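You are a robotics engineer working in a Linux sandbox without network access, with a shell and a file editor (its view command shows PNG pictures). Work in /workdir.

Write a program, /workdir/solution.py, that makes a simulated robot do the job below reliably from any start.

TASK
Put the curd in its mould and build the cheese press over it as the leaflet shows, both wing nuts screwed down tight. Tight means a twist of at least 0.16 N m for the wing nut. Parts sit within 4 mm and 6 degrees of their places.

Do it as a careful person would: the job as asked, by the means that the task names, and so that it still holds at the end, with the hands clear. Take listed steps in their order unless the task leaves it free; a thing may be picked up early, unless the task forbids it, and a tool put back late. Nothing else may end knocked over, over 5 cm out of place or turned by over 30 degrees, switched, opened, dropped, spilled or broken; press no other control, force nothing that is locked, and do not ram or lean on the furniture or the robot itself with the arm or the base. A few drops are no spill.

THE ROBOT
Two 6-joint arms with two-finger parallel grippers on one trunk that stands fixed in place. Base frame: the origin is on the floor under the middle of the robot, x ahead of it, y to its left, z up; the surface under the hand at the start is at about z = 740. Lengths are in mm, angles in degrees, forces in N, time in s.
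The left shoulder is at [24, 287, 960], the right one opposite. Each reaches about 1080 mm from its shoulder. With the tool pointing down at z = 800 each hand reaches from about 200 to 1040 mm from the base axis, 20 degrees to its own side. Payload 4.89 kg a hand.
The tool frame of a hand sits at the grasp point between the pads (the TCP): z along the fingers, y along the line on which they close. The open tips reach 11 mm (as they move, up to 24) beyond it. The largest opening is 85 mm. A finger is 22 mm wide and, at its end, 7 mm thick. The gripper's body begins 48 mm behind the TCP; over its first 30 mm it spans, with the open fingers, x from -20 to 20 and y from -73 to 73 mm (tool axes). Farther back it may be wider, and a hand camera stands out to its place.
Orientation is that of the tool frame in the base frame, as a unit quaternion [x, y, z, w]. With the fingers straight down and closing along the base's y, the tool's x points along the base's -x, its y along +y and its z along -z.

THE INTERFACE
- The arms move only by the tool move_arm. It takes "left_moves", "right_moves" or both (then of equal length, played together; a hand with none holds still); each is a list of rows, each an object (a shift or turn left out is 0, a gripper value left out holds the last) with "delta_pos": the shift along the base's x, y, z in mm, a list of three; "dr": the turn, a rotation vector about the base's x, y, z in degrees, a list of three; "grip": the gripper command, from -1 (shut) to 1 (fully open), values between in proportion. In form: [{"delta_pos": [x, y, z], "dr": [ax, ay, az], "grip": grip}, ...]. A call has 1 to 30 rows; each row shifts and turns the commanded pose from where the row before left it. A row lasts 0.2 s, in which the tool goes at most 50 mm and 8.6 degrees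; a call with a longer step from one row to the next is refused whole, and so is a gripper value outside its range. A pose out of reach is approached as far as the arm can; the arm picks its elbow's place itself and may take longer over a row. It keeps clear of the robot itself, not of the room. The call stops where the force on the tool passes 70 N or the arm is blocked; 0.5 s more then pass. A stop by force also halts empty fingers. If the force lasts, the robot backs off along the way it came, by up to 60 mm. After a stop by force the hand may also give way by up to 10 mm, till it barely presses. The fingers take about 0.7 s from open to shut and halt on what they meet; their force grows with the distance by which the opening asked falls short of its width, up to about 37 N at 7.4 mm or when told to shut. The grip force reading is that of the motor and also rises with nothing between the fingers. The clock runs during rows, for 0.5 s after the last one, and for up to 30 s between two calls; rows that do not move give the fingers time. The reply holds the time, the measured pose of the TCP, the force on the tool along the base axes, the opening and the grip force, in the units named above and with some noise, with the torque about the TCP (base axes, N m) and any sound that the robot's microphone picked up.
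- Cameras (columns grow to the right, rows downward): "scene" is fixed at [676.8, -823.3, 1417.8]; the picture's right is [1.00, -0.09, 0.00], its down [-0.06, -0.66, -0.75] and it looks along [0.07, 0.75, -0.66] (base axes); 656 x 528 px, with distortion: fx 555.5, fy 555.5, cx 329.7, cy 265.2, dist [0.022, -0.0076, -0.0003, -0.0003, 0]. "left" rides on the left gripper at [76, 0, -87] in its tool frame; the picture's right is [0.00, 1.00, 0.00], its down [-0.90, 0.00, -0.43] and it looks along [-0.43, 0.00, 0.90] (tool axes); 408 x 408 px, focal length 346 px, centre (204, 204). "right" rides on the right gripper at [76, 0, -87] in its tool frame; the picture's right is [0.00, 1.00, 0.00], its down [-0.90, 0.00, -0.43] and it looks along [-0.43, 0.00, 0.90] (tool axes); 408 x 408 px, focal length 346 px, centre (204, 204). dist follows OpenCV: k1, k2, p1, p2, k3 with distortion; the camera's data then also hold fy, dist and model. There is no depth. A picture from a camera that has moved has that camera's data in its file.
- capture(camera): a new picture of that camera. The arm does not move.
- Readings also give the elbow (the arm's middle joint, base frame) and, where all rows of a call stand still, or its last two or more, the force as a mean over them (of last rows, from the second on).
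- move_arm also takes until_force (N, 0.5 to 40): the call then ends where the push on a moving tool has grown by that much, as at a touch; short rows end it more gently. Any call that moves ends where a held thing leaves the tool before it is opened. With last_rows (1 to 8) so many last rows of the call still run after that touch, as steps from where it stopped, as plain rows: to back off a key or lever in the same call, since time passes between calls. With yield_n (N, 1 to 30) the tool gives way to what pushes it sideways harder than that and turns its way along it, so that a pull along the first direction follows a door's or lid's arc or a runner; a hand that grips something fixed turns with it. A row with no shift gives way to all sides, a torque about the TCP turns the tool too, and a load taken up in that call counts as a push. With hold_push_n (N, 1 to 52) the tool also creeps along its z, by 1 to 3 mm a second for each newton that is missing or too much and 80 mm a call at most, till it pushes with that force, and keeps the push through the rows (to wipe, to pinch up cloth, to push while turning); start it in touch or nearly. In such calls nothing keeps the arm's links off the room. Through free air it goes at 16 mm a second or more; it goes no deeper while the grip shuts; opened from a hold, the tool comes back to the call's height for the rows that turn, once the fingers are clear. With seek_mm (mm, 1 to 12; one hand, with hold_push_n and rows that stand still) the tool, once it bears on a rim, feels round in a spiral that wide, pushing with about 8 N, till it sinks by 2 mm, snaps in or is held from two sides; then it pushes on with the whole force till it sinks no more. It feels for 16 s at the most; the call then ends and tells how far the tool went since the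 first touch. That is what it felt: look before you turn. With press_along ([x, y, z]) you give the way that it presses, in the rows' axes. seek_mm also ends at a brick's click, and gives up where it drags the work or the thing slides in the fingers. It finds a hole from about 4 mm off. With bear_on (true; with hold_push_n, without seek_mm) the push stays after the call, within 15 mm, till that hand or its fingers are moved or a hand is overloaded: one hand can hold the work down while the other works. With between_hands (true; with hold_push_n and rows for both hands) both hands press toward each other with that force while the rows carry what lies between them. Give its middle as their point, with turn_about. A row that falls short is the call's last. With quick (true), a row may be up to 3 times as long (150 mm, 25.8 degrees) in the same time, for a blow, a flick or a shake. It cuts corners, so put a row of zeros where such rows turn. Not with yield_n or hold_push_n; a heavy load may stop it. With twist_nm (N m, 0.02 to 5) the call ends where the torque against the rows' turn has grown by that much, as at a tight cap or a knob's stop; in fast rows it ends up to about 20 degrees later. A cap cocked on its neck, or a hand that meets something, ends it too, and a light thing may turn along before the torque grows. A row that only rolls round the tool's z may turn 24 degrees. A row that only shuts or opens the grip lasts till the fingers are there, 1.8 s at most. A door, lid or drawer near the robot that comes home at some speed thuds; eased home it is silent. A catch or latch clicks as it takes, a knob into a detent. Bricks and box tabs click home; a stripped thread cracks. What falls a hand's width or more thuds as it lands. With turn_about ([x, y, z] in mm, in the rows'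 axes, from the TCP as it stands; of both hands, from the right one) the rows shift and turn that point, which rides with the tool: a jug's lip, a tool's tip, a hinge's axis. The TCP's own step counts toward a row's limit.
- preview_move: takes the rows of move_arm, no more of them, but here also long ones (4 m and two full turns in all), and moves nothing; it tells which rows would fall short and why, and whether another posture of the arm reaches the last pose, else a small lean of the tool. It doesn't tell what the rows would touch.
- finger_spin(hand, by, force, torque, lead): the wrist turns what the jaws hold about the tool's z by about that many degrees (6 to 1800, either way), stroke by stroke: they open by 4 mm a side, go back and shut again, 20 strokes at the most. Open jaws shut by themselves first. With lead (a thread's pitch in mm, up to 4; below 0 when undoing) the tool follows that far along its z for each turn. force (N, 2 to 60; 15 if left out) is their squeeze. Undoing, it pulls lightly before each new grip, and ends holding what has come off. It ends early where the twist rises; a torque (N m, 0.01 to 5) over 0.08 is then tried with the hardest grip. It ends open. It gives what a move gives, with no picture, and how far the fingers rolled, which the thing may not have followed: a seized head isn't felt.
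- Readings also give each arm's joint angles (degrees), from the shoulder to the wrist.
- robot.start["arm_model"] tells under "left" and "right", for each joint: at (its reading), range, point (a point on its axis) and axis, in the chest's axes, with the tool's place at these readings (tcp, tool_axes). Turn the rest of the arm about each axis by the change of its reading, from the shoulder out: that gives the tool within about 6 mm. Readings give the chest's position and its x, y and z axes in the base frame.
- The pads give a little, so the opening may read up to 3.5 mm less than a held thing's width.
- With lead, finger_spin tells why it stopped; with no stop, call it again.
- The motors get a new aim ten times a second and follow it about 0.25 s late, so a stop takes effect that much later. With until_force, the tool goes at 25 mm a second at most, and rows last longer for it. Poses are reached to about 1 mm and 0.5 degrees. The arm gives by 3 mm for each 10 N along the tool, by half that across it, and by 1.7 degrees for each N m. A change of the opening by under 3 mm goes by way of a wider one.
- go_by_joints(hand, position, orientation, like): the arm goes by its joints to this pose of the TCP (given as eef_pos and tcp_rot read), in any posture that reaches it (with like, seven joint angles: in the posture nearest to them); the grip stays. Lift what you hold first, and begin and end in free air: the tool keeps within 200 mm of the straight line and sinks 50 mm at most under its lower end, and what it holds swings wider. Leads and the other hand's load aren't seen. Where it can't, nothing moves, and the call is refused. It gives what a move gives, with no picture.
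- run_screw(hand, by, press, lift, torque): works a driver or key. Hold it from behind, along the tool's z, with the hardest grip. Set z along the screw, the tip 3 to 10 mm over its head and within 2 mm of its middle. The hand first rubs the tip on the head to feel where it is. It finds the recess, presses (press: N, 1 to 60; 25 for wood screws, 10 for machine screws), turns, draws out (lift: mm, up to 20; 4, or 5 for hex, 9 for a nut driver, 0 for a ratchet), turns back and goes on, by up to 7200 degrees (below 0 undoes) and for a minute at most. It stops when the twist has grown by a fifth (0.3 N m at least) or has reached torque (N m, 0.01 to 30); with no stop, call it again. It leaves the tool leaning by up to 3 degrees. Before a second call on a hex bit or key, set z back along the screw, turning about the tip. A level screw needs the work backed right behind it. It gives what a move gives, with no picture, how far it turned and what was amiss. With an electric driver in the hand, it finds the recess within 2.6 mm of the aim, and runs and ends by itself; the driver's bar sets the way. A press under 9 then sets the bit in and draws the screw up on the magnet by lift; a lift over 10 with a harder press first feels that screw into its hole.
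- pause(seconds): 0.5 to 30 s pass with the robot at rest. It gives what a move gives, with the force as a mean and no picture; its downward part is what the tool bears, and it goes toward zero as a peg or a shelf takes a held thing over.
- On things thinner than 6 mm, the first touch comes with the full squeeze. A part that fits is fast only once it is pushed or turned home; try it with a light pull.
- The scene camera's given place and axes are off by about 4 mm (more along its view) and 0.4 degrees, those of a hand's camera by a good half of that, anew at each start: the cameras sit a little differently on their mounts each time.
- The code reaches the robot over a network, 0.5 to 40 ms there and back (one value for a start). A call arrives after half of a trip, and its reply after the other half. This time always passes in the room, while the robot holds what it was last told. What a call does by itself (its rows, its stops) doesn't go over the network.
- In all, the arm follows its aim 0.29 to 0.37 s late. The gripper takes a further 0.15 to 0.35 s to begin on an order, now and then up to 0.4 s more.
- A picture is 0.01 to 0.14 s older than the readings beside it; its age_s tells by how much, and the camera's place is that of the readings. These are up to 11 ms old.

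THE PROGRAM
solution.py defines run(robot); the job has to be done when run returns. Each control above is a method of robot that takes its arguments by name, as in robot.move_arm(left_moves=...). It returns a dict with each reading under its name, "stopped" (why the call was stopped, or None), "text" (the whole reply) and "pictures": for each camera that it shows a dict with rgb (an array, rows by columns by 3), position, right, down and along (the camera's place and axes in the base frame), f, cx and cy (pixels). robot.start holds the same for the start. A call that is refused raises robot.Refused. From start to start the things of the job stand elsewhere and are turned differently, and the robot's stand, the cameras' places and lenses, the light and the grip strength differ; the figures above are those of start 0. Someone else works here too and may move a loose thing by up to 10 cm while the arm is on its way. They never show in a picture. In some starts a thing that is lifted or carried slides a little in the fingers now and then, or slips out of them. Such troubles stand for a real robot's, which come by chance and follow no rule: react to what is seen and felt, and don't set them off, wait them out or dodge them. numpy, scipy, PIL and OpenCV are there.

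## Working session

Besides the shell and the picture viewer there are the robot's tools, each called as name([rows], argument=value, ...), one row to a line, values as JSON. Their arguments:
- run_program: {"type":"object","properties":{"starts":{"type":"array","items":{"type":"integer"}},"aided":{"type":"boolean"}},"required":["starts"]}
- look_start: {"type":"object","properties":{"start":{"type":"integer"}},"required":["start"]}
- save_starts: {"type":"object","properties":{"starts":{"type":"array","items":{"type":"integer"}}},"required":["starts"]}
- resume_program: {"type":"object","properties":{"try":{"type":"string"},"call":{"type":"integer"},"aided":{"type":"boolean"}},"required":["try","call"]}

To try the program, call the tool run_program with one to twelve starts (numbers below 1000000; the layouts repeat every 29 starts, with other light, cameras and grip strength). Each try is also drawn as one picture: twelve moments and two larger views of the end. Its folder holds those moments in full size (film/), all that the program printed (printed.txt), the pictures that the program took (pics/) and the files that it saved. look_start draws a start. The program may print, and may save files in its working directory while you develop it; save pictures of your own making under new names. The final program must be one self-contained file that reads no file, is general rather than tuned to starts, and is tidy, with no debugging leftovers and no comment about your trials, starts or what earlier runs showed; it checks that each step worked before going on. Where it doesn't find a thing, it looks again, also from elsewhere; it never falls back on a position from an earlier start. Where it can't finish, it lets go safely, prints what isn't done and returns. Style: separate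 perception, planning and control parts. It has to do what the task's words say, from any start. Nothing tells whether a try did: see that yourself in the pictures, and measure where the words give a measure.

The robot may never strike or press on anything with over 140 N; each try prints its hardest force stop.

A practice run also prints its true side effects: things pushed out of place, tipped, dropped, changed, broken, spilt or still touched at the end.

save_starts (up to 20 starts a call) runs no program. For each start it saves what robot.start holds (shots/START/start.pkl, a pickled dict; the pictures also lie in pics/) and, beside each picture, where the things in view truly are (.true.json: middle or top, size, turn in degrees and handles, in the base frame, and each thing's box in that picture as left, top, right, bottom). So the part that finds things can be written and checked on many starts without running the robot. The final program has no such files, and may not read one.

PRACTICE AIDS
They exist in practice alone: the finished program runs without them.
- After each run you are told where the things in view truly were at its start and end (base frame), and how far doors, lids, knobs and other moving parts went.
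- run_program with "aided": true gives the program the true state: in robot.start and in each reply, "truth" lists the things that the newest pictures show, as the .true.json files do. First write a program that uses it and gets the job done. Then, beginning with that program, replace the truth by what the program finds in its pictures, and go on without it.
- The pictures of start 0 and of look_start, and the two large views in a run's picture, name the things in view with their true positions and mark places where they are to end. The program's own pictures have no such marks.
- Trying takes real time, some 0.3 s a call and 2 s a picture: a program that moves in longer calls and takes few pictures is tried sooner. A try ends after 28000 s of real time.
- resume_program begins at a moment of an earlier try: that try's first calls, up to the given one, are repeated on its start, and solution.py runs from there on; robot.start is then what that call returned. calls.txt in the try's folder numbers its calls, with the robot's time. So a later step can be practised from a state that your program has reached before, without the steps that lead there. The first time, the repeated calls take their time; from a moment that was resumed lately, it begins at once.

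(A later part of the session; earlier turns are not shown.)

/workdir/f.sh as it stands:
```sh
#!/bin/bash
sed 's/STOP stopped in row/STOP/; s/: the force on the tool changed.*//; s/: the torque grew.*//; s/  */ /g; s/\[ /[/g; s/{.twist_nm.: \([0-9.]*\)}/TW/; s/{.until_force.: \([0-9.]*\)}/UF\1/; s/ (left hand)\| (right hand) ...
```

run_program(starts=[204,208,209,210,211,212,213,214,215,216,217,218], aided=true)

```text
start 204: the program ran to its end; ended at 1463 s after 724 calls; force stops 0; side effects: none; picture: runs/025_start204/film.png
truly, at the start (base frame, mm): press base middle [725.0, 108.0, 850.0], turned 85.0 degrees; whey pan middle [655.0, 286.0, 751.0], turned -89.0 degrees; cheese mould middle [676.0, 398.0, 777.0], turned -73.0 degrees; wrapped curd middle [965.0, 359.0, 767.0], turned 46.0 degrees; follower disc middle [797.0, 434.0, 756.0], turned -152.0 degrees; blue pusher middle [783.0, 557.0, 758.0], turned 42.0 degrees; press bar middle [976.0, -212.0, 748.0], turned 100.0 degrees; press spring middle [910.0, -239.0, 754.0], turned 174.0 degrees; thick washer middle [649.0, -152.0, 760.0], turned -73.0 degrees; press bar middle [687.0, -321.0, 748.0], turned -17.0 degrees; press spring middle [897.0, 21.0, 754.0], turned -137.0 degrees; thick washer middle [698.0, -136.0, 760.0], turned -73.0 degrees; wing nut middle [874.0, -159.0, 751.0], turned -147.0 degrees; wing nut middle [654.0, -191.0, 761.0], turned -150.0 degrees; peg board middle [673.0, -144.0, 752.0], turned -73.0 degrees; curd saucer middle [870.0, 310.0, 748.0], turned -90.0 degrees
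truly, at the end (base frame, mm): press base middle [725.0, 108.0, 850.0], turned 85.0 degrees; whey pan middle [726.0, 107.0, 785.0], turned -173.0 degrees; cheese mould middle [725.0, 109.0, 815.0], turned -111.0 degrees; follower disc middle [726.0, 108.0, 852.0], turned 145.0 degrees; blue pusher middle [725.0, 108.0, 866.0], turned -21.0 degrees; press bar middle [976.0, -212.0, 748.0], turned 100.0 degrees; press spring middle [910.0, -239.0, 754.0], turned 174.0 degrees; thick washer middle [649.0, -152.0, 760.0], turned -73.0 degrees; press bar middle [27.0, 191.0, 54.0], turned 142.0 degrees; press spring middle [897.0, 21.0, 754.0], turned -137.0 degrees; thick washer middle [698.0, -136.0, 760.0], turned -73.0 degrees; wing nut middle [874.0, -159.0, 751.0], turned -147.0 degrees; wing nut middle [654.0, -191.0, 761.0], turned -150.0 degrees
The follower has slipped from the fingers.
The follower has slipped from the fingers.
The follower has slipped from the fingers.
The bar has slipped from the fingers.
The job has to stop: a bar is nowhere to be seen.
Not done: fitting a bar, fitting a spring, fitting a spring, fitting a bar, fitting a washer, fitting a washer, fitting a wing nut, fitting a wing nut, tightening a wing nut, tightening a wing nut.

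start 208: the program ran to its end; ended at 2108 s after 1074 calls; force stops 0; side effects: none; picture: runs/025_start208/film.png
truly, at the start (base frame, mm): press base middle [691.0, -71.0, 850.0], turned -12.0 degrees; whey pan middle [571.0, 279.0, 751.0], turned 55.0 degrees; cheese mould middle [752.0, 400.0, 777.0], turned -90.0 degrees; wrapped curd middle [797.0, 120.0, 767.0], turned -30.0 degrees; follower disc middle [613.0, 132.0, 756.0], turned -10.0 degrees; blue pusher middle [898.0, 452.0, 758.0], turned -39.0 degrees; press bar middle [770.0, -275.0, 748.0], turned -84.0 degrees; press spring middle [840.0, 37.0, 754.0], turned 77.0 degrees; thick washer middle [649.0, -270.0, 760.0], turned -90.0 degrees; press bar middle [858.0, -384.0, 748.0], turned -84.0 degrees; press spring middle [758.0, -402.0, 754.0], turned -151.0 degrees; thick washer middle [701.0, -270.0, 760.0], turned -90.0 degrees; wing nut middle [603.0, -235.0, 751.0], turned -101.0 degrees; wing nut middle [939.0, -109.0, 751.0], turned -135.0 degrees; peg board middle [675.0, -270.0, 752.0], turned -90.0 degrees; curd saucer middle [794.0, 209.0, 748.0], turned -116.0 degrees
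truly, at the end (base frame, mm): press base middle [691.0, -71.0, 850.0], turned -12.0 degrees; whey pan middle [690.0, -70.0, 785.0], turned -106.0 degrees; cheese mould middle [691.0, -70.0, 815.0], turned -142.0 degrees; follower disc middle [691.0, -71.0, 852.0], turned -22.0 degrees; blue pusher middle [690.0, -70.0, 866.0], turned -8.0 degrees; press bar middle [691.0, -70.0, 936.0], turned 169.0 degrees; press spring middle [614.0, -54.0, 914.0], turned 66.0 degrees; thick washer middle [614.0, -55.0, 946.0], turned -68.0 degrees; press bar middle [691.0, -70.0, 892.0], turned -11.0 degrees; press spring middle [767.0, -86.0, 914.0], turned 164.0 degrees; thick washer middle [768.0, -86.0, 946.0], turned -131.0 degrees; wing nut middle [768.0, -86.0, 964.0], turned 67.0 degrees; wing nut middle [689.0, -254.0, 758.0], turned 7.0 degrees; peg board middle [675.0, -270.0, 752.0], turned -90.0 degrees
The pan has slipped from the fingers.
The mould has slipped from the fingers.
The follower is no longer where it was.
The pusher has slipped from the fingers.
The pusher has slipped from the fingers.
The pusher has slipped from the fingers.
The spring has slipped from the fingers.
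The spring has slipped from the fingers.
The spring has slipped from the fingers.
The washer has slipped from the fingers.
The washer has slipped from the fingers.
The wing nut has slipped from the fingers.
The wing nut has slipped from the fingers.
The wing nut lies where no hand can take it.
The wing nut lies where no hand can take it.
The wing nut lies where no hand can take it.
The wing nut lies where no hand can take it.
The wing nut lies where no hand can take it.
The wing nut lies where no hand can take it.
The wing nut lies where no hand can take it.
The job has to stop: a step has failed too often.
Not done: fitting a wing nut, tightening a wing nut, tightening a wing nut.

start 209: the program ran to its end; ended at 978 s after 540 calls; force stops 0; side effects: press pusher on the floor; picture: runs/025_start209/film.png
truly, at the start (base frame, mm): press base middle [811.0, -53.0, 850.0], turned -119.0 degrees; whey pan middle [733.0, 431.0, 751.0], turned -30.0 degrees; cheese mould middle [631.0, 119.0, 777.0], turned 129.0 degrees; wrapped curd middle [637.0, -148.0, 767.0], turned -85.0 degrees; follower disc middle [734.0, 199.0, 756.0], turned 162.0 degrees; blue pusher middle [857.0, 388.0, 758.0], turned 158.0 degrees; press bar middle [880.0, -323.0, 748.0], turned 124.0 degrees; press spring middle [676.0, 32.0, 754.0], turned 85.0 degrees; thick washer middle [701.0, -307.0, 760.0], turned -88.0 degrees; press bar middle [763.0, -507.0, 748.0], turned 32.0 degrees; press spring middle [646.0, -242.0, 754.0], turned -14.0 degrees; thick washer middle [753.0, -305.0, 760.0], turned -88.0 degrees; wing nut middle [880.0, -342.0, 767.0], turned 83.0 degrees; wing nut middle [945.0, -365.0, 751.0], turned 144.0 degrees; peg board middle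 [727.0, -306.0, 752.0], turned -88.0 degrees
truly, at the end (base frame, mm): press base middle [750.0, -58.0, 850.0], turned -160.0 degrees; whey pan middle [751.0, -57.0, 785.0], turned -99.0 degrees; cheese mould middle [750.0, -58.0, 815.0], turned 114.0 degrees; follower disc middle [749.0, -59.0, 852.0], turned 143.0 degrees; blue pusher middle [238.0, 140.0, 23.0], turned 157.0 degrees; press bar middle [880.0, -323.0, 748.0], turned 124.0 degrees; press spring middle [676.0, 32.0, 754.0], turned 85.0 degrees; thick washer middle [701.0, -307.0, 760.0], turned -88.0 degrees; press bar middle [763.0, -507.0, 748.0], turned 32.0 degrees; press spring middle [645.0, -245.0, 754.0], turned -14.0 degrees; thick washer middle [753.0, -305.0, 760.0], turned -88.0 degrees; wing nut middle [880.0, -342.0, 767.0], turned 83.0 degrees; wing nut middle [945.0, -365.0, 751.0], turned 144.0 degrees
The base did not sit right in the fingers.
The curd is no longer where it was.
The curd has slipped from the fingers.
The pusher has slipped from the fingers.
The job has to stop: a pusher is nowhere to be seen.
Not done: fitting a pusher, fitting a bar, fitting a spring, fitting a spring, fitting a bar, fitting a washer, fitting a washer, fitting a wing nut, fitting a wing nut, tightening a wing nut, tightening a wing nut.

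start 210: the program ran to its end; ended at 1613 s after 841 calls; force stops 0; side effects: none; picture: runs/025_start210/film.png
truly, at the start (base frame, mm): press base middle [813.0, -10.0, 850.0], turned 15.0 degrees; whey pan middle [561.0, 151.0, 751.0], turned -45.0 degrees; cheese mould middle [654.0, 286.0, 777.0], turned 74.0 degrees; wrapped curd middle [774.0, 327.0, 767.0], turned -75.0 degrees; follower disc middle [598.0, 422.0, 756.0], turned 6.0 degrees; blue pusher middle [883.0, 320.0, 758.0], turned 35.0 degrees; press bar middle [785.0, -270.0, 748.0], turned -90.0 degrees; press spring middle [629.0, 38.0, 754.0], turned -52.0 degrees; thick washer middle [660.0, -307.0, 760.0], turned -98.0 degrees; press bar middle [903.0, -289.0, 748.0], turned -133.0 degrees; press spring middle [584.0, -147.0, 754.0], turned -170.0 degrees; thick washer middle [711.0, -315.0, 760.0], turned -98.0 degrees; wing nut middle [710.0, -407.0, 761.0], turned 63.0 degrees; wing nut middle [965.0, -189.0, 751.0], turned -153.0 degrees; peg board middle [685.0, -311.0, 752.0], turned -98.0 degrees; curd saucer middle [820.0, 210.0, 748.0], turned -90.0 degrees
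truly, at the end (base frame, mm): press base middle [739.0, -31.0, 850.0], turned 16.0 degrees; whey pan middle [739.0, -31.0, 785.0], turned -71.0 degrees; cheese mould middle [738.0, -32.0, 815.0], turned 45.0 degrees; follower disc middle [738.0, -31.0, 852.0], turned 124.0 degrees; blue pusher middle [738.0, -31.0, 866.0], turned -3.0 degrees; press bar middle [739.0, -31.0, 936.0], turned -164.0 degrees; thick washer middle [663.0, -53.0, 946.0], turned -18.0 degrees; press bar middle [738.0, -31.0, 892.0], turned -163.0 degrees; press spring middle [664.0, -52.0, 914.0], turned -150.0 degrees; thick washer middle [813.0, -9.0, 946.0], turned 11.0 degrees; wing nut middle [664.0, -53.0, 961.0], turned 173.0 degrees; wing nut middle [814.0, -9.0, 961.0], turned -19.0 degrees; peg board middle [685.0, -311.0, 752.0], turned -98.0 degrees
The base did not sit right in the fingers.
The follower has slipped from the fingers.
The follower has slipped from the fingers.
The wing nut has slipped from the fingers.
A wing nut holds against 0.26 N m.
A wing nut holds against 0.28 N m.
A wing nut holds against 0.29 N m.
The press is built and tight.

start 211: the program ran to its end; ended at 2427 s after 1319 calls; force stops 0; side effects: none; picture: runs/025_start211/film.png
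truly, at the start (base frame, mm): press base middle [681.0, 72.0, 850.0], turned -178.0 degrees; whey pan middle [547.0, 268.0, 751.0], turned -69.0 degrees; cheese mould middle [574.0, 406.0, 777.0], turned 60.0 degrees; wrapped curd middle [874.0, 74.0, 767.0], turned 3.0 degrees; follower disc middle [802.0, 476.0, 756.0], turned -108.0 degrees; blue pusher middle [629.0, 562.0, 758.0], turned 163.0 degrees; press bar middle [765.0, -272.0, 748.0], turned -101.0 degrees; press spring middle [533.0, -183.0, 754.0], turned -89.0 degrees; thick washer middle [599.0, -131.0, 760.0], turned -84.0 degrees; press bar middle [916.0, -236.0, 748.0], turned -141.0 degrees; press spring middle [782.0, -187.0, 770.0], turned 56.0 degrees; thick washer middle [651.0, -126.0, 760.0], turned -84.0 degrees; wing nut middle [823.0, -51.0, 751.0], turned 112.0 degrees; wing nut middle [938.0, -173.0, 752.0], turned 152.0 degrees; curd saucer middle [770.0, 310.0, 748.0], turned -90.0 degrees; peg board middle [625.0, -128.0, 752.0], turned -84.0 degrees
truly, at the end (base frame, mm): press base middle [681.0, 72.0, 850.0], turned -178.0 degrees; whey pan middle [681.0, 73.0, 785.0], turned -99.0 degrees; cheese mould middle [681.0, 73.0, 815.0], turned 16.0 degrees; follower disc middle [681.0, 73.0, 852.0], turned 120.0 degrees; blue pusher middle [680.0, 73.0, 866.0], turned 111.0 degrees; press bar middle [681.0, 73.0, 892.0], turned -178.0 degrees; press spring middle [604.0, 70.0, 914.0], turned -77.0 degrees; thick washer middle [603.0, 69.0, 946.0], turned -104.0 degrees; press bar middle [682.0, 72.0, 936.0], turned -178.0 degrees; press spring middle [759.0, 75.0, 914.0], turned 49.0 degrees; thick washer middle [759.0, 76.0, 946.0], turned -113.0 degrees; wing nut middle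 [603.0, 70.0, 961.0], turned 2.0 degrees; wing nut middle [759.0, 75.0, 961.0], turned 139.0 degrees
The mould has slipped from the fingers.
The follower has slipped from the fingers.
The mould was 2.1 mm off the middle.
The mould was 5.1 mm off the middle.
The spring has slipped from the fingers.
The spring has slipped from the fingers.
The wing nut has slipped from the fingers.
The wing nut has slipped from the fingers.
The wing nut did not sit right in the fingers.
The wing nut has slipped from the fingers.
The wing nut has slipped from the fingers.
A wing nut holds against 0.28 N m.
A wing nut holds against 0.27 N m.
A wing nut holds against 0.27 N m.
The press is built and tight.

start 212: the program ran to its end; ended at 1658 s after 905 calls; force stops 0; side effects: none; picture: runs/025_start212/film.png
truly, at the start (base frame, mm): press base middle [689.0, 85.0, 850.0], turned -7.0 degrees; whey pan middle [634.0, 336.0, 751.0], turned -88.0 degrees; cheese mould middle [586.0, 223.0, 777.0], turned 163.0 degrees; wrapped curd middle [881.0, 92.0, 767.0], turned -126.0 degrees; follower disc middle [834.0, 482.0, 756.0], turned -138.0 degrees; blue pusher middle [650.0, 594.0, 758.0], turned 40.0 degrees; press bar middle [775.0, -206.0, 748.0], turned -97.0 degrees; press spring middle [550.0, -21.0, 754.0], turned -61.0 degrees; thick washer middle [632.0, -152.0, 760.0], turned -98.0 degrees; press bar middle [845.0, -115.0, 748.0], turned -91.0 degrees; press spring middle [725.0, -243.0, 748.0], turned -95.0 degrees; thick washer middle [684.0, -159.0, 760.0], turned -98.0 degrees; wing nut middle [911.0, -111.0, 751.0], turned 52.0 degrees; wing nut middle [613.0, -39.0, 751.0], turned 157.0 degrees; curd saucer middle [820.0, 310.0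, 748.0], turned -90.0 degrees; peg board middle [658.0, -156.0, 752.0], turned -98.0 degrees
truly, at the end (base frame, mm): press base middle [689.0, 85.0, 850.0], turned -8.0 degrees; whey pan middle [688.0, 85.0, 785.0], turned -122.0 degrees; cheese mould middle [688.0, 84.0, 815.0], turned 131.0 degrees; follower disc middle [688.0, 86.0, 852.0], turned 172.0 degrees; blue pusher middle [688.0, 86.0, 866.0], turned -31.0 degrees; press bar middle [689.0, 86.0, 892.0], turned 172.0 degrees; press spring middle [611.0, 96.0, 914.0], turned -150.0 degrees; thick washer middle [766.0, 75.0, 946.0], turned -87.0 degrees; press bar middle [688.0, 85.0, 936.0], turned 172.0 degrees; press spring middle [766.0, 75.0, 914.0], turned -85.0 degrees; thick washer middle [611.0, 95.0, 946.0], turned -134.0 degrees; wing nut middle [766.0, 75.0, 961.0], turned 174.0 degrees; wing nut middle [611.0, 95.0, 961.0], turned 12.0 degrees
The pan has slipped from the fingers.
The mould is no longer where it was.
The spring has slipped from the fingers.
The washer has slipped from the fingers.
A wing nut holds against 0.27 N m.
A wing nut holds against 0.27 N m.
A wing nut holds against 0.31 N m.
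The press is built and tight.

start 213: the program ran to its end; ended at 842 s after 455 calls; force stops 0; side effects: press pusher on the floor; picture: runs/025_start213/film.png
truly, at the start (base frame, mm): press base middle [789.0, 51.0, 850.0], turned -89.0 degrees; whey pan middle [606.0, 137.0, 751.0], turned -25.0 degrees; cheese mould middle [712.0, 278.0, 777.0], turned -162.0 degrees; wrapped curd middle [931.0, 121.0, 767.0], turned 132.0 degrees; follower disc middle [1020.0, 410.0, 756.0], turned 50.0 degrees; blue pusher middle [1028.0, 257.0, 758.0], turned -133.0 degrees; press bar middle [837.0, -207.0, 748.0], turned -90.0 degrees; press spring middle [809.0, -83.0, 754.0], turned -101.0 degrees; thick washer middle [680.0, -198.0, 760.0], turned -103.0 degrees; press bar middle [916.0, -110.0, 748.0], turned -74.0 degrees; press spring middle [935.0, -300.0, 754.0], turned -7.0 degrees; thick washer middle [731.0, -209.0, 760.0], turned -103.0 degrees; wing nut middle [893.0, -213.0, 751.0], turned 47.0 degrees; wing nut middle [937.0, -42.0, 751.0], turned -48.0 degrees; peg board middle [705.0, -203.0, 752.0], turned -103.0 degrees
truly, at the end (base frame, mm): press base middle [789.0, 51.0, 850.0], turned -89.0 degrees; whey pan middle [790.0, 52.0, 785.0], turned -105.0 degrees; cheese mould middle [789.0, 51.0, 815.0], turned 168.0 degrees; follower disc middle [788.0, 51.0, 852.0], turned 23.0 degrees; blue pusher middle [386.0, 162.0, 18.0], turned 167.0 degrees; press bar middle [837.0, -207.0, 748.0], turned -90.0 degrees; press spring middle [809.0, -83.0, 754.0], turned -101.0 degrees; thick washer middle [680.0, -198.0, 760.0], turned -103.0 degrees; press bar middle [916.0, -110.0, 748.0], turned -74.0 degrees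; press spring middle [948.0, -222.0, 754.0], turned -8.0 degrees; thick washer middle [731.0, -209.0, 760.0], turned -103.0 degrees; wing nut middle [893.0, -213.0, 751.0], turned 47.0 degrees; wing nut middle [937.0, -42.0, 751.0], turned -48.0 degrees
The pan has slipped from the fingers.
The pusher has slipped from the fingers.
The pusher has slipped from the fingers.
The job has to stop: a pusher is nowhere to be seen.
Not done: fitting a pusher, fitting a bar, fitting a spring, fitting a spring, fitting a bar, fitting a washer, fitting a washer, fitting a wing nut, fitting a wing nut, tightening a wing nut, tightening a wing nut.

start 214: the program ran to its end; ended at 272 s after 144 calls; force stops 0; side effects: none; picture: runs/025_start214/film.png
truly, at the start (base frame, mm): press base middle [728.0, -65.0, 850.0], turned -52.0 degrees; whey pan middle [525.0, 99.0, 751.0], turned -150.0 degrees; cheese mould middle [807.0, 289.0, 777.0], turned 33.0 degrees; wrapped curd middle [669.0, 229.0, 767.0], turned 8.0 degrees; follower disc middle [619.0, 350.0, 756.0], turned 127.0 degrees; blue pusher middle [514.0, 216.0, 758.0], turned -110.0 degrees; press bar middle [800.0, -346.0, 748.0], turned -101.0 degrees; press spring middle [604.0, -467.0, 754.0], turned 86.0 degrees; thick washer middle [657.0, -311.0, 760.0], turned -96.0 degrees; press bar middle [520.0, -339.0, 748.0], turned -83.0 degrees; press spring middle [568.0, -446.0, 754.0], turned 164.0 degrees; thick washer middle [708.0, -316.0, 760.0], turned -96.0 degrees; wing nut middle [489.0, -331.0, 754.0], turned -174.0 degrees; wing nut middle [546.0, -182.0, 751.0], turned -40.0 degrees; peg board middle [682.0, -314.0, 752.0], turned -96.0 degrees; curd saucer middle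 [770.0, 160.0, 748.0], turned -90.0 degrees
truly, at the end (base frame, mm): press base middle [728.0, -65.0, 850.0], turned -52.0 degrees; whey pan middle [525.0, 99.0, 751.0], turned -150.0 degrees; cheese mould middle [807.0, 289.0, 777.0], turned 33.0 degrees; wrapped curd middle [669.0, 229.0, 767.0], turned 8.0 degrees; follower disc middle [619.0, 350.0, 756.0], turned 127.0 degrees; blue pusher middle [514.0, 216.0, 758.0], turned -110.0 degrees; press bar middle [800.0, -346.0, 748.0], turned -101.0 degrees; press spring middle [604.0, -467.0, 754.0], turned 86.0 degrees; thick washer middle [657.0, -311.0, 760.0], turned -96.0 degrees; press bar middle [520.0, -339.0, 748.0], turned -83.0 degrees; press spring middle [568.0, -446.0, 754.0], turned 164.0 degrees; thick washer middle [708.0, -316.0, 760.0], turned -96.0 degrees; wing nut middle [489.0, -331.0, 754.0], turned -174.0 degrees; wing nut middle [546.0, -182.0, 751.0], turned -40.0 degrees; peg board middle [682.0, -314.0, 752.0], turned -96.0 degrees
The job has to stop: a spring is nowhere to be seen.
Not done: fitting a pan, fitting a mould, fitting a curd, fitting a follower, fitting a pusher, fitting a bar, fitting a spring, fitting a spring, fitting a bar, fitting a washer, fitting a washer, fitting a wing nut, fitting a wing nut, tightening a wing nut, tightening a wing nut.

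start 215: the program ran to its end; ended at 1752 s after 956 calls; force stops 0; side effects: none; picture: runs/025_start215/film.png
truly, at the start (base frame, mm): press base middle [656.0, 43.0, 850.0], turned -131.0 degrees; whey pan middle [637.0, 255.0, 751.0], turned 92.0 degrees; cheese mould middle [593.0, 458.0, 777.0], turned 164.0 degrees; wrapped curd middle [927.0, 43.0, 767.0], turned 45.0 degrees; follower disc middle [809.0, 409.0, 756.0], turned -13.0 degrees; blue pusher middle [599.0, 370.0, 758.0], turned -16.0 degrees; press bar middle [647.0, -353.0, 748.0], turned -5.0 degrees; press spring middle [851.0, 43.0, 754.0], turned 126.0 degrees; thick washer middle [644.0, -201.0, 760.0], turned -99.0 degrees; press bar middle [932.0, -314.0, 748.0], turned -105.0 degrees; press spring middle [844.0, -165.0, 754.0], turned -158.0 degrees; thick washer middle [695.0, -209.0, 760.0], turned -99.0 degrees; wing nut middle [798.0, -201.0, 751.0], turned 127.0 degrees; wing nut middle [591.0, -261.0, 751.0], turned 12.0 degrees; curd saucer middle [820.0, 260.0, 748.0], turned -90.0 degrees; peg board middle [669.0, -205.0, 752.0], turned -99.0 degrees
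truly, at the end (base frame, mm): press base middle [656.0, 43.0, 850.0], turned -132.0 degrees; whey pan middle [656.0, 42.0, 785.0], turned 120.0 degrees; cheese mould middle [655.0, 43.0, 815.0], turned 128.0 degrees; follower disc middle [655.0, 43.0, 852.0], turned -46.0 degrees; blue pusher middle [654.0, 44.0, 866.0], turned -39.0 degrees; press bar middle [656.0, 42.0, 892.0], turned 48.0 degrees; press spring middle [605.0, -15.0, 914.0], turned 141.0 degrees; thick washer middle [707.0, 101.0, 946.0], turned -45.0 degrees; press bar middle [656.0, 43.0, 936.0], turned -132.0 degrees; thick washer middle [605.0, -15.0, 946.0], turned -11.0 degrees; wing nut middle [604.0, -16.0, 961.0], turned -11.0 degrees; wing nut middle [708.0, 101.0, 961.0], turned -174.0 degrees
The mould was 3.7 mm off the middle.
The follower has slipped from the fingers.
The spring has slipped from the fingers.
The washer has slipped from the fingers.
The washer has slipped from the fingers.
A wing nut holds against 0.44 N m.
A wing nut holds against 0.25 N m.
A wing nut holds against 0.41 N m.
The press is built and tight.

start 216: the program ran to its end; ended at 2270 s after 1163 calls; force stops 0; side effects: press bar1 was dropped, not set down; press tray was dropped, not set down; picture: runs/025_start216/film.png
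truly, at the start (base frame, mm): press base middle [814.0, 90.0, 850.0], turned 97.0 degrees; whey pan middle [665.0, 174.0, 751.0], turned -174.0 degrees; cheese mould middle [706.0, 298.0, 777.0], turned 102.0 degrees; wrapped curd middle [812.0, 257.0, 767.0], turned -110.0 degrees; follower disc middle [685.0, 403.0, 756.0], turned 34.0 degrees; blue pusher middle [720.0, 517.0, 758.0], turned 15.0 degrees; press bar middle [884.0, -177.0, 748.0], turned -86.0 degrees; press spring middle [1015.0, 97.0, 754.0], turned -71.0 degrees; thick washer middle [747.0, -206.0, 760.0], turned -97.0 degrees; press bar middle [958.0, -223.0, 748.0], turned 93.0 degrees; press spring middle [870.0, -116.0, 770.0], turned -160.0 degrees; thick washer middle [799.0, -213.0, 760.0], turned -97.0 degrees; wing nut middle [953.0, -73.0, 751.0], turned -163.0 degrees; wing nut middle [669.0, -285.0, 751.0], turned -14.0 degrees; peg board middle [773.0, -209.0, 752.0], turned -97.0 degrees
truly, at the end (base frame, mm): press base middle [814.0, 102.0, 850.0], turned 97.0 degrees; whey pan middle [813.0, 102.0, 785.0], turned 101.0 degrees; cheese mould middle [813.0, 103.0, 815.0], turned 84.0 degrees; follower disc middle [813.0, 102.0, 852.0], turned 12.0 degrees; blue pusher middle [813.0, 101.0, 866.0], turned -11.0 degrees; press bar middle [814.0, 101.0, 936.0], turned -83.0 degrees; thick washer middle [824.0, 24.0, 946.0], turned -49.0 degrees; press bar middle [813.0, 102.0, 892.0], turned 97.0 degrees; thick washer middle [796.0, 10.0, 776.0], turned -33.0 degrees; wing nut middle [953.0, -73.0, 751.0], turned -163.0 degrees; wing nut middle [669.0, -285.0, 751.0], turned -14.0 degrees
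The pan has slipped from the fingers.
The pan has slipped from the fingers.
The pan has slipped from the fingers.
The pan has slipped from the fingers.
The pusher has slipped from the fingers.
The bar has slipped from the fingers.
The washer has slipped from the fingers.
The washer has slipped from the fingers.
The washer has slipped from the fingers.
The washer lies where no hand can take it.
The washer lies where no hand can take it.
The washer lies where no hand can take it.
The washer lies where no hand can take it.
The washer lies where no hand can take it.
The washer lies where no hand can take it.
The washer lies where no hand can take it.
The washer lies where no hand can take it.
The washer lies where no hand can take it.
The job has to stop: a step has failed too often.
Not done: fitting a washer, fitting a wing nut, fitting a wing nut, tightening a wing nut, tightening a wing nut.

start 217: the program ran to its end; ended at 2005 s after 1075 calls; force stops 0; side effects: none; picture: runs/025_start217/film.png
truly, at the start (base frame, mm): press base middle [852.0, 127.0, 850.0], turned -167.0 degrees; whey pan middle [736.0, 287.0, 751.0], turned -176.0 degrees; cheese mould middle [753.0, 472.0, 777.0], turned 175.0 degrees; wrapped curd middle [870.0, 263.0, 767.0], turned -70.0 degrees; follower disc middle [717.0, 573.0, 756.0], turned 156.0 degrees; blue pusher middle [935.0, 485.0, 758.0], turned 119.0 degrees; press bar middle [856.0, -86.0, 748.0], turned -86.0 degrees; press spring middle [727.0, -262.0, 754.0], turned 5.0 degrees; thick washer middle [730.0, -93.0, 760.0], turned -93.0 degrees; press bar middle [958.0, -190.0, 748.0], turned 80.0 degrees; press spring middle [875.0, -240.0, 754.0], turned -173.0 degrees; thick washer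 middle [782.0, -96.0, 760.0], turned -93.0 degrees; wing nut middle [659.0, -172.0, 751.0], turned 106.0 degrees; wing nut middle [973.0, -37.0, 751.0], turned -34.0 degrees; peg board middle [756.0, -94.0, 752.0], turned -93.0 degrees
truly, at the end (base frame, mm): press base middle [785.0, 116.0, 850.0], turned -178.0 degrees; whey pan middle [785.0, 116.0, 785.0], turned 160.0 degrees; cheese mould middle [784.0, 115.0, 815.0], turned 134.0 degrees; wrapped curd middle [784.0, 116.0, 809.0], turned -96.0 degrees; follower disc middle [785.0, 116.0, 852.0], turned 109.0 degrees; blue pusher middle [784.0, 116.0, 866.0], turned 158.0 degrees; press bar middle [786.0, 116.0, 892.0], turned -177.0 degrees; press spring middle [708.0, 112.0, 914.0], turned 28.0 degrees; thick washer middle [706.0, 112.0, 946.0], turned -114.0 degrees; press bar middle [785.0, 115.0, 936.0], turned 3.0 degrees; press spring middle [862.0, 119.0, 914.0], turned -147.0 degrees; thick washer middle [863.0, 119.0, 946.0], turned -79.0 degrees; wing nut middle [707.0, 112.0, 961.0], turned -43.0 degrees; wing nut middle [863.0, 119.0, 961.0], turned 141.0 degrees
The pusher has slipped from the fingers.
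The pusher has slipped from the fingers.
The bar has slipped from the fingers.
The washer has slipped from the fingers.
A wing nut holds against 0.27 N m.
A wing nut holds against 0.27 N m.
A wing nut holds against 0.27 N m.
The press is built and tight.

start 218: the program ran to its end; ended at 1843 s after 937 calls; force stops 0; side effects: none; picture: runs/025_start218/film.png
truly, at the start (base frame, mm): press base middle [750.0, -77.0, 850.0], turned -110.0 degrees; whey pan middle [576.0, 88.0, 751.0], turned 13.0 degrees; cheese mould middle [665.0, 396.0, 777.0], turned 109.0 degrees; wrapped curd middle [945.0, -4.0, 767.0], turned -18.0 degrees; follower disc middle [685.0, 135.0, 756.0], turned -176.0 degrees; blue pusher middle [814.0, 341.0, 758.0], turned -104.0 degrees; press bar middle [810.0, -357.0, 748.0], turned 90.0 degrees; press spring middle [590.0, -133.0, 754.0], turned -107.0 degrees; thick washer middle [658.0, -373.0, 760.0], turned -86.0 degrees; press bar middle [922.0, -192.0, 748.0], turned 110.0 degrees; press spring middle [586.0, -261.0, 754.0], turned 119.0 degrees; thick washer middle [710.0, -369.0, 760.0], turned -86.0 degrees; wing nut middle [852.0, -434.0, 751.0], turned 10.0 degrees; wing nut middle [798.0, -360.0, 767.0], turned -13.0 degrees; peg board middle [684.0, -371.0, 752.0], turned -86.0 degrees; curd saucer middle [820.0, 160.0, 748.0], turned -90.0 degrees
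truly, at the end (base frame, mm): press base middle [749.0, -73.0, 850.0], turned -112.0 degrees; whey pan middle [748.0, -73.0, 785.0], turned -12.0 degrees; cheese mould middle [751.0, -75.0, 815.0], turned 46.0 degrees; follower disc middle [750.0, -74.0, 852.0], turned 166.0 degrees; blue pusher middle [750.0, -75.0, 866.0], turned -129.0 degrees; press bar middle [750.0, -73.0, 936.0], turned -112.0 degrees; thick washer middle [720.0, -147.0, 946.0], turned -50.0 degrees; press bar middle [750.0, -73.0, 892.0], turned -112.0 degrees; press spring middle [720.0, -145.0, 914.0], turned 147.0 degrees; thick washer middle [745.0, -178.0, 776.0], turned -52.0 degrees; wing nut middle [852.0, -434.0, 751.0], turned 10.0 degrees; wing nut middle [802.0, -531.0, 751.0], turned -88.0 degrees; peg board middle [684.0, -371.0, 752.0], turned -86.0 degrees
The spring has slipped from the fingers.
The spring has slipped from the fingers.
The spring has slipped from the fingers.
The spring has slipped from the fingers.
The spring has slipped from the fingers.
The wing nut has slipped from the fingers.
The washer has slipped from the fingers.
The washer lies where no hand can take it.
The washer lies where no hand can take it.
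The washer lies where no hand can take it.
The washer lies where no hand can take it.
The washer lies where no hand can take it.
The washer lies where no hand can take it.
The washer lies where no hand can take it.
The washer lies where no hand can take it.
The job has to stop: a step has failed too often.
Not done: fitting a washer, fitting a wing nut, fitting a wing nut, tightening a wing nut, tightening a wing nut.
```

```bash
cd /workdir && diff -rq src tmp/src_025; ls runs | grep 025 | wc -l; grep -v "^ *[0-9.]* c[0-9]*    [lr] n" runs/025_start214/log.txt | ./f.sh 150 | grep -v look | head -30
```

```text
12
 0.0 c0 > survey
 0.0 c0 > sweep 
 89.6 c46 > search spring
 89.6 c46 > inspect spring
 109.5 c55 recognise 1.5s spring q0.84 [568.3 -445.7 754. ] z740.0 tilt0.0 yaw-46.6 | err[0.3 0.3 0. ] foot740.0 tilt0 yaw164.0
 109.5 c55 > search spring
 109.5 c55 > inspect spring
 137.5 c65 recognise 1.5s spring q0.83 [568.1 -445.7 754. ] z740.0 tilt0.0 yaw77.8 | err[0.1 0.3 0. ] foot740.0 tilt0 yaw164.0
 137.5 c65 > sweep 
 183.0 c91 > sweep 
 225.3 c117 > sweep 
 268.8 c143 ## The job has to stop: a spring is nowhere to be seen.
 268.8 c143 > finish
 272.5 c144 ## Not done: fitting a pan, fitting a mould, fitting a curd, fitting a follower, fitting a pusher, fitting a bar, fitting a spring, fittin
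```

```bash
cd /workdir && ls && wc -l src/*.py
```

```text
dev.py
explib.py
f.sh
geo.py
lg.sh
mk.sh
mont.py
pics
runs
shots
solution.py
src
start0
tmp
truth.py
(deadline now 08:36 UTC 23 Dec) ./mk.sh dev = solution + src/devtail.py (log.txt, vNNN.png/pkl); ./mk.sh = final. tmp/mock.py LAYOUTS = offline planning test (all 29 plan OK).
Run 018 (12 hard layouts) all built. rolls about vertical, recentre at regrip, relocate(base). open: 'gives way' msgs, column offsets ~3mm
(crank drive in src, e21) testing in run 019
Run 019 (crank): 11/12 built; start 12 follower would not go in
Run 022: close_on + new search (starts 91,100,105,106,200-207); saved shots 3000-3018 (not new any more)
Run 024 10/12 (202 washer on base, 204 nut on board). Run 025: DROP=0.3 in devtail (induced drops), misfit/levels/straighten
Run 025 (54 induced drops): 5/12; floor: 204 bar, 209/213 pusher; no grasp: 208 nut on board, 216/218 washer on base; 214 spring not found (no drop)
   176 src/a_head.py
   167 src/b_cat.py
   265 src/c_see.py
   310 src/c_tfind.py
   460 src/d_plan.py
    43 src/devarm.py
    68 src/devtail.py
   121 src/e_arm.py
   592 src/f_job.py
    92 src/kin.py
    77 src/t1.py
    19 src/t2.py
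    40 src/t3.py
    34 src/t4.py
    25 src/t5.py
  2489 total
```

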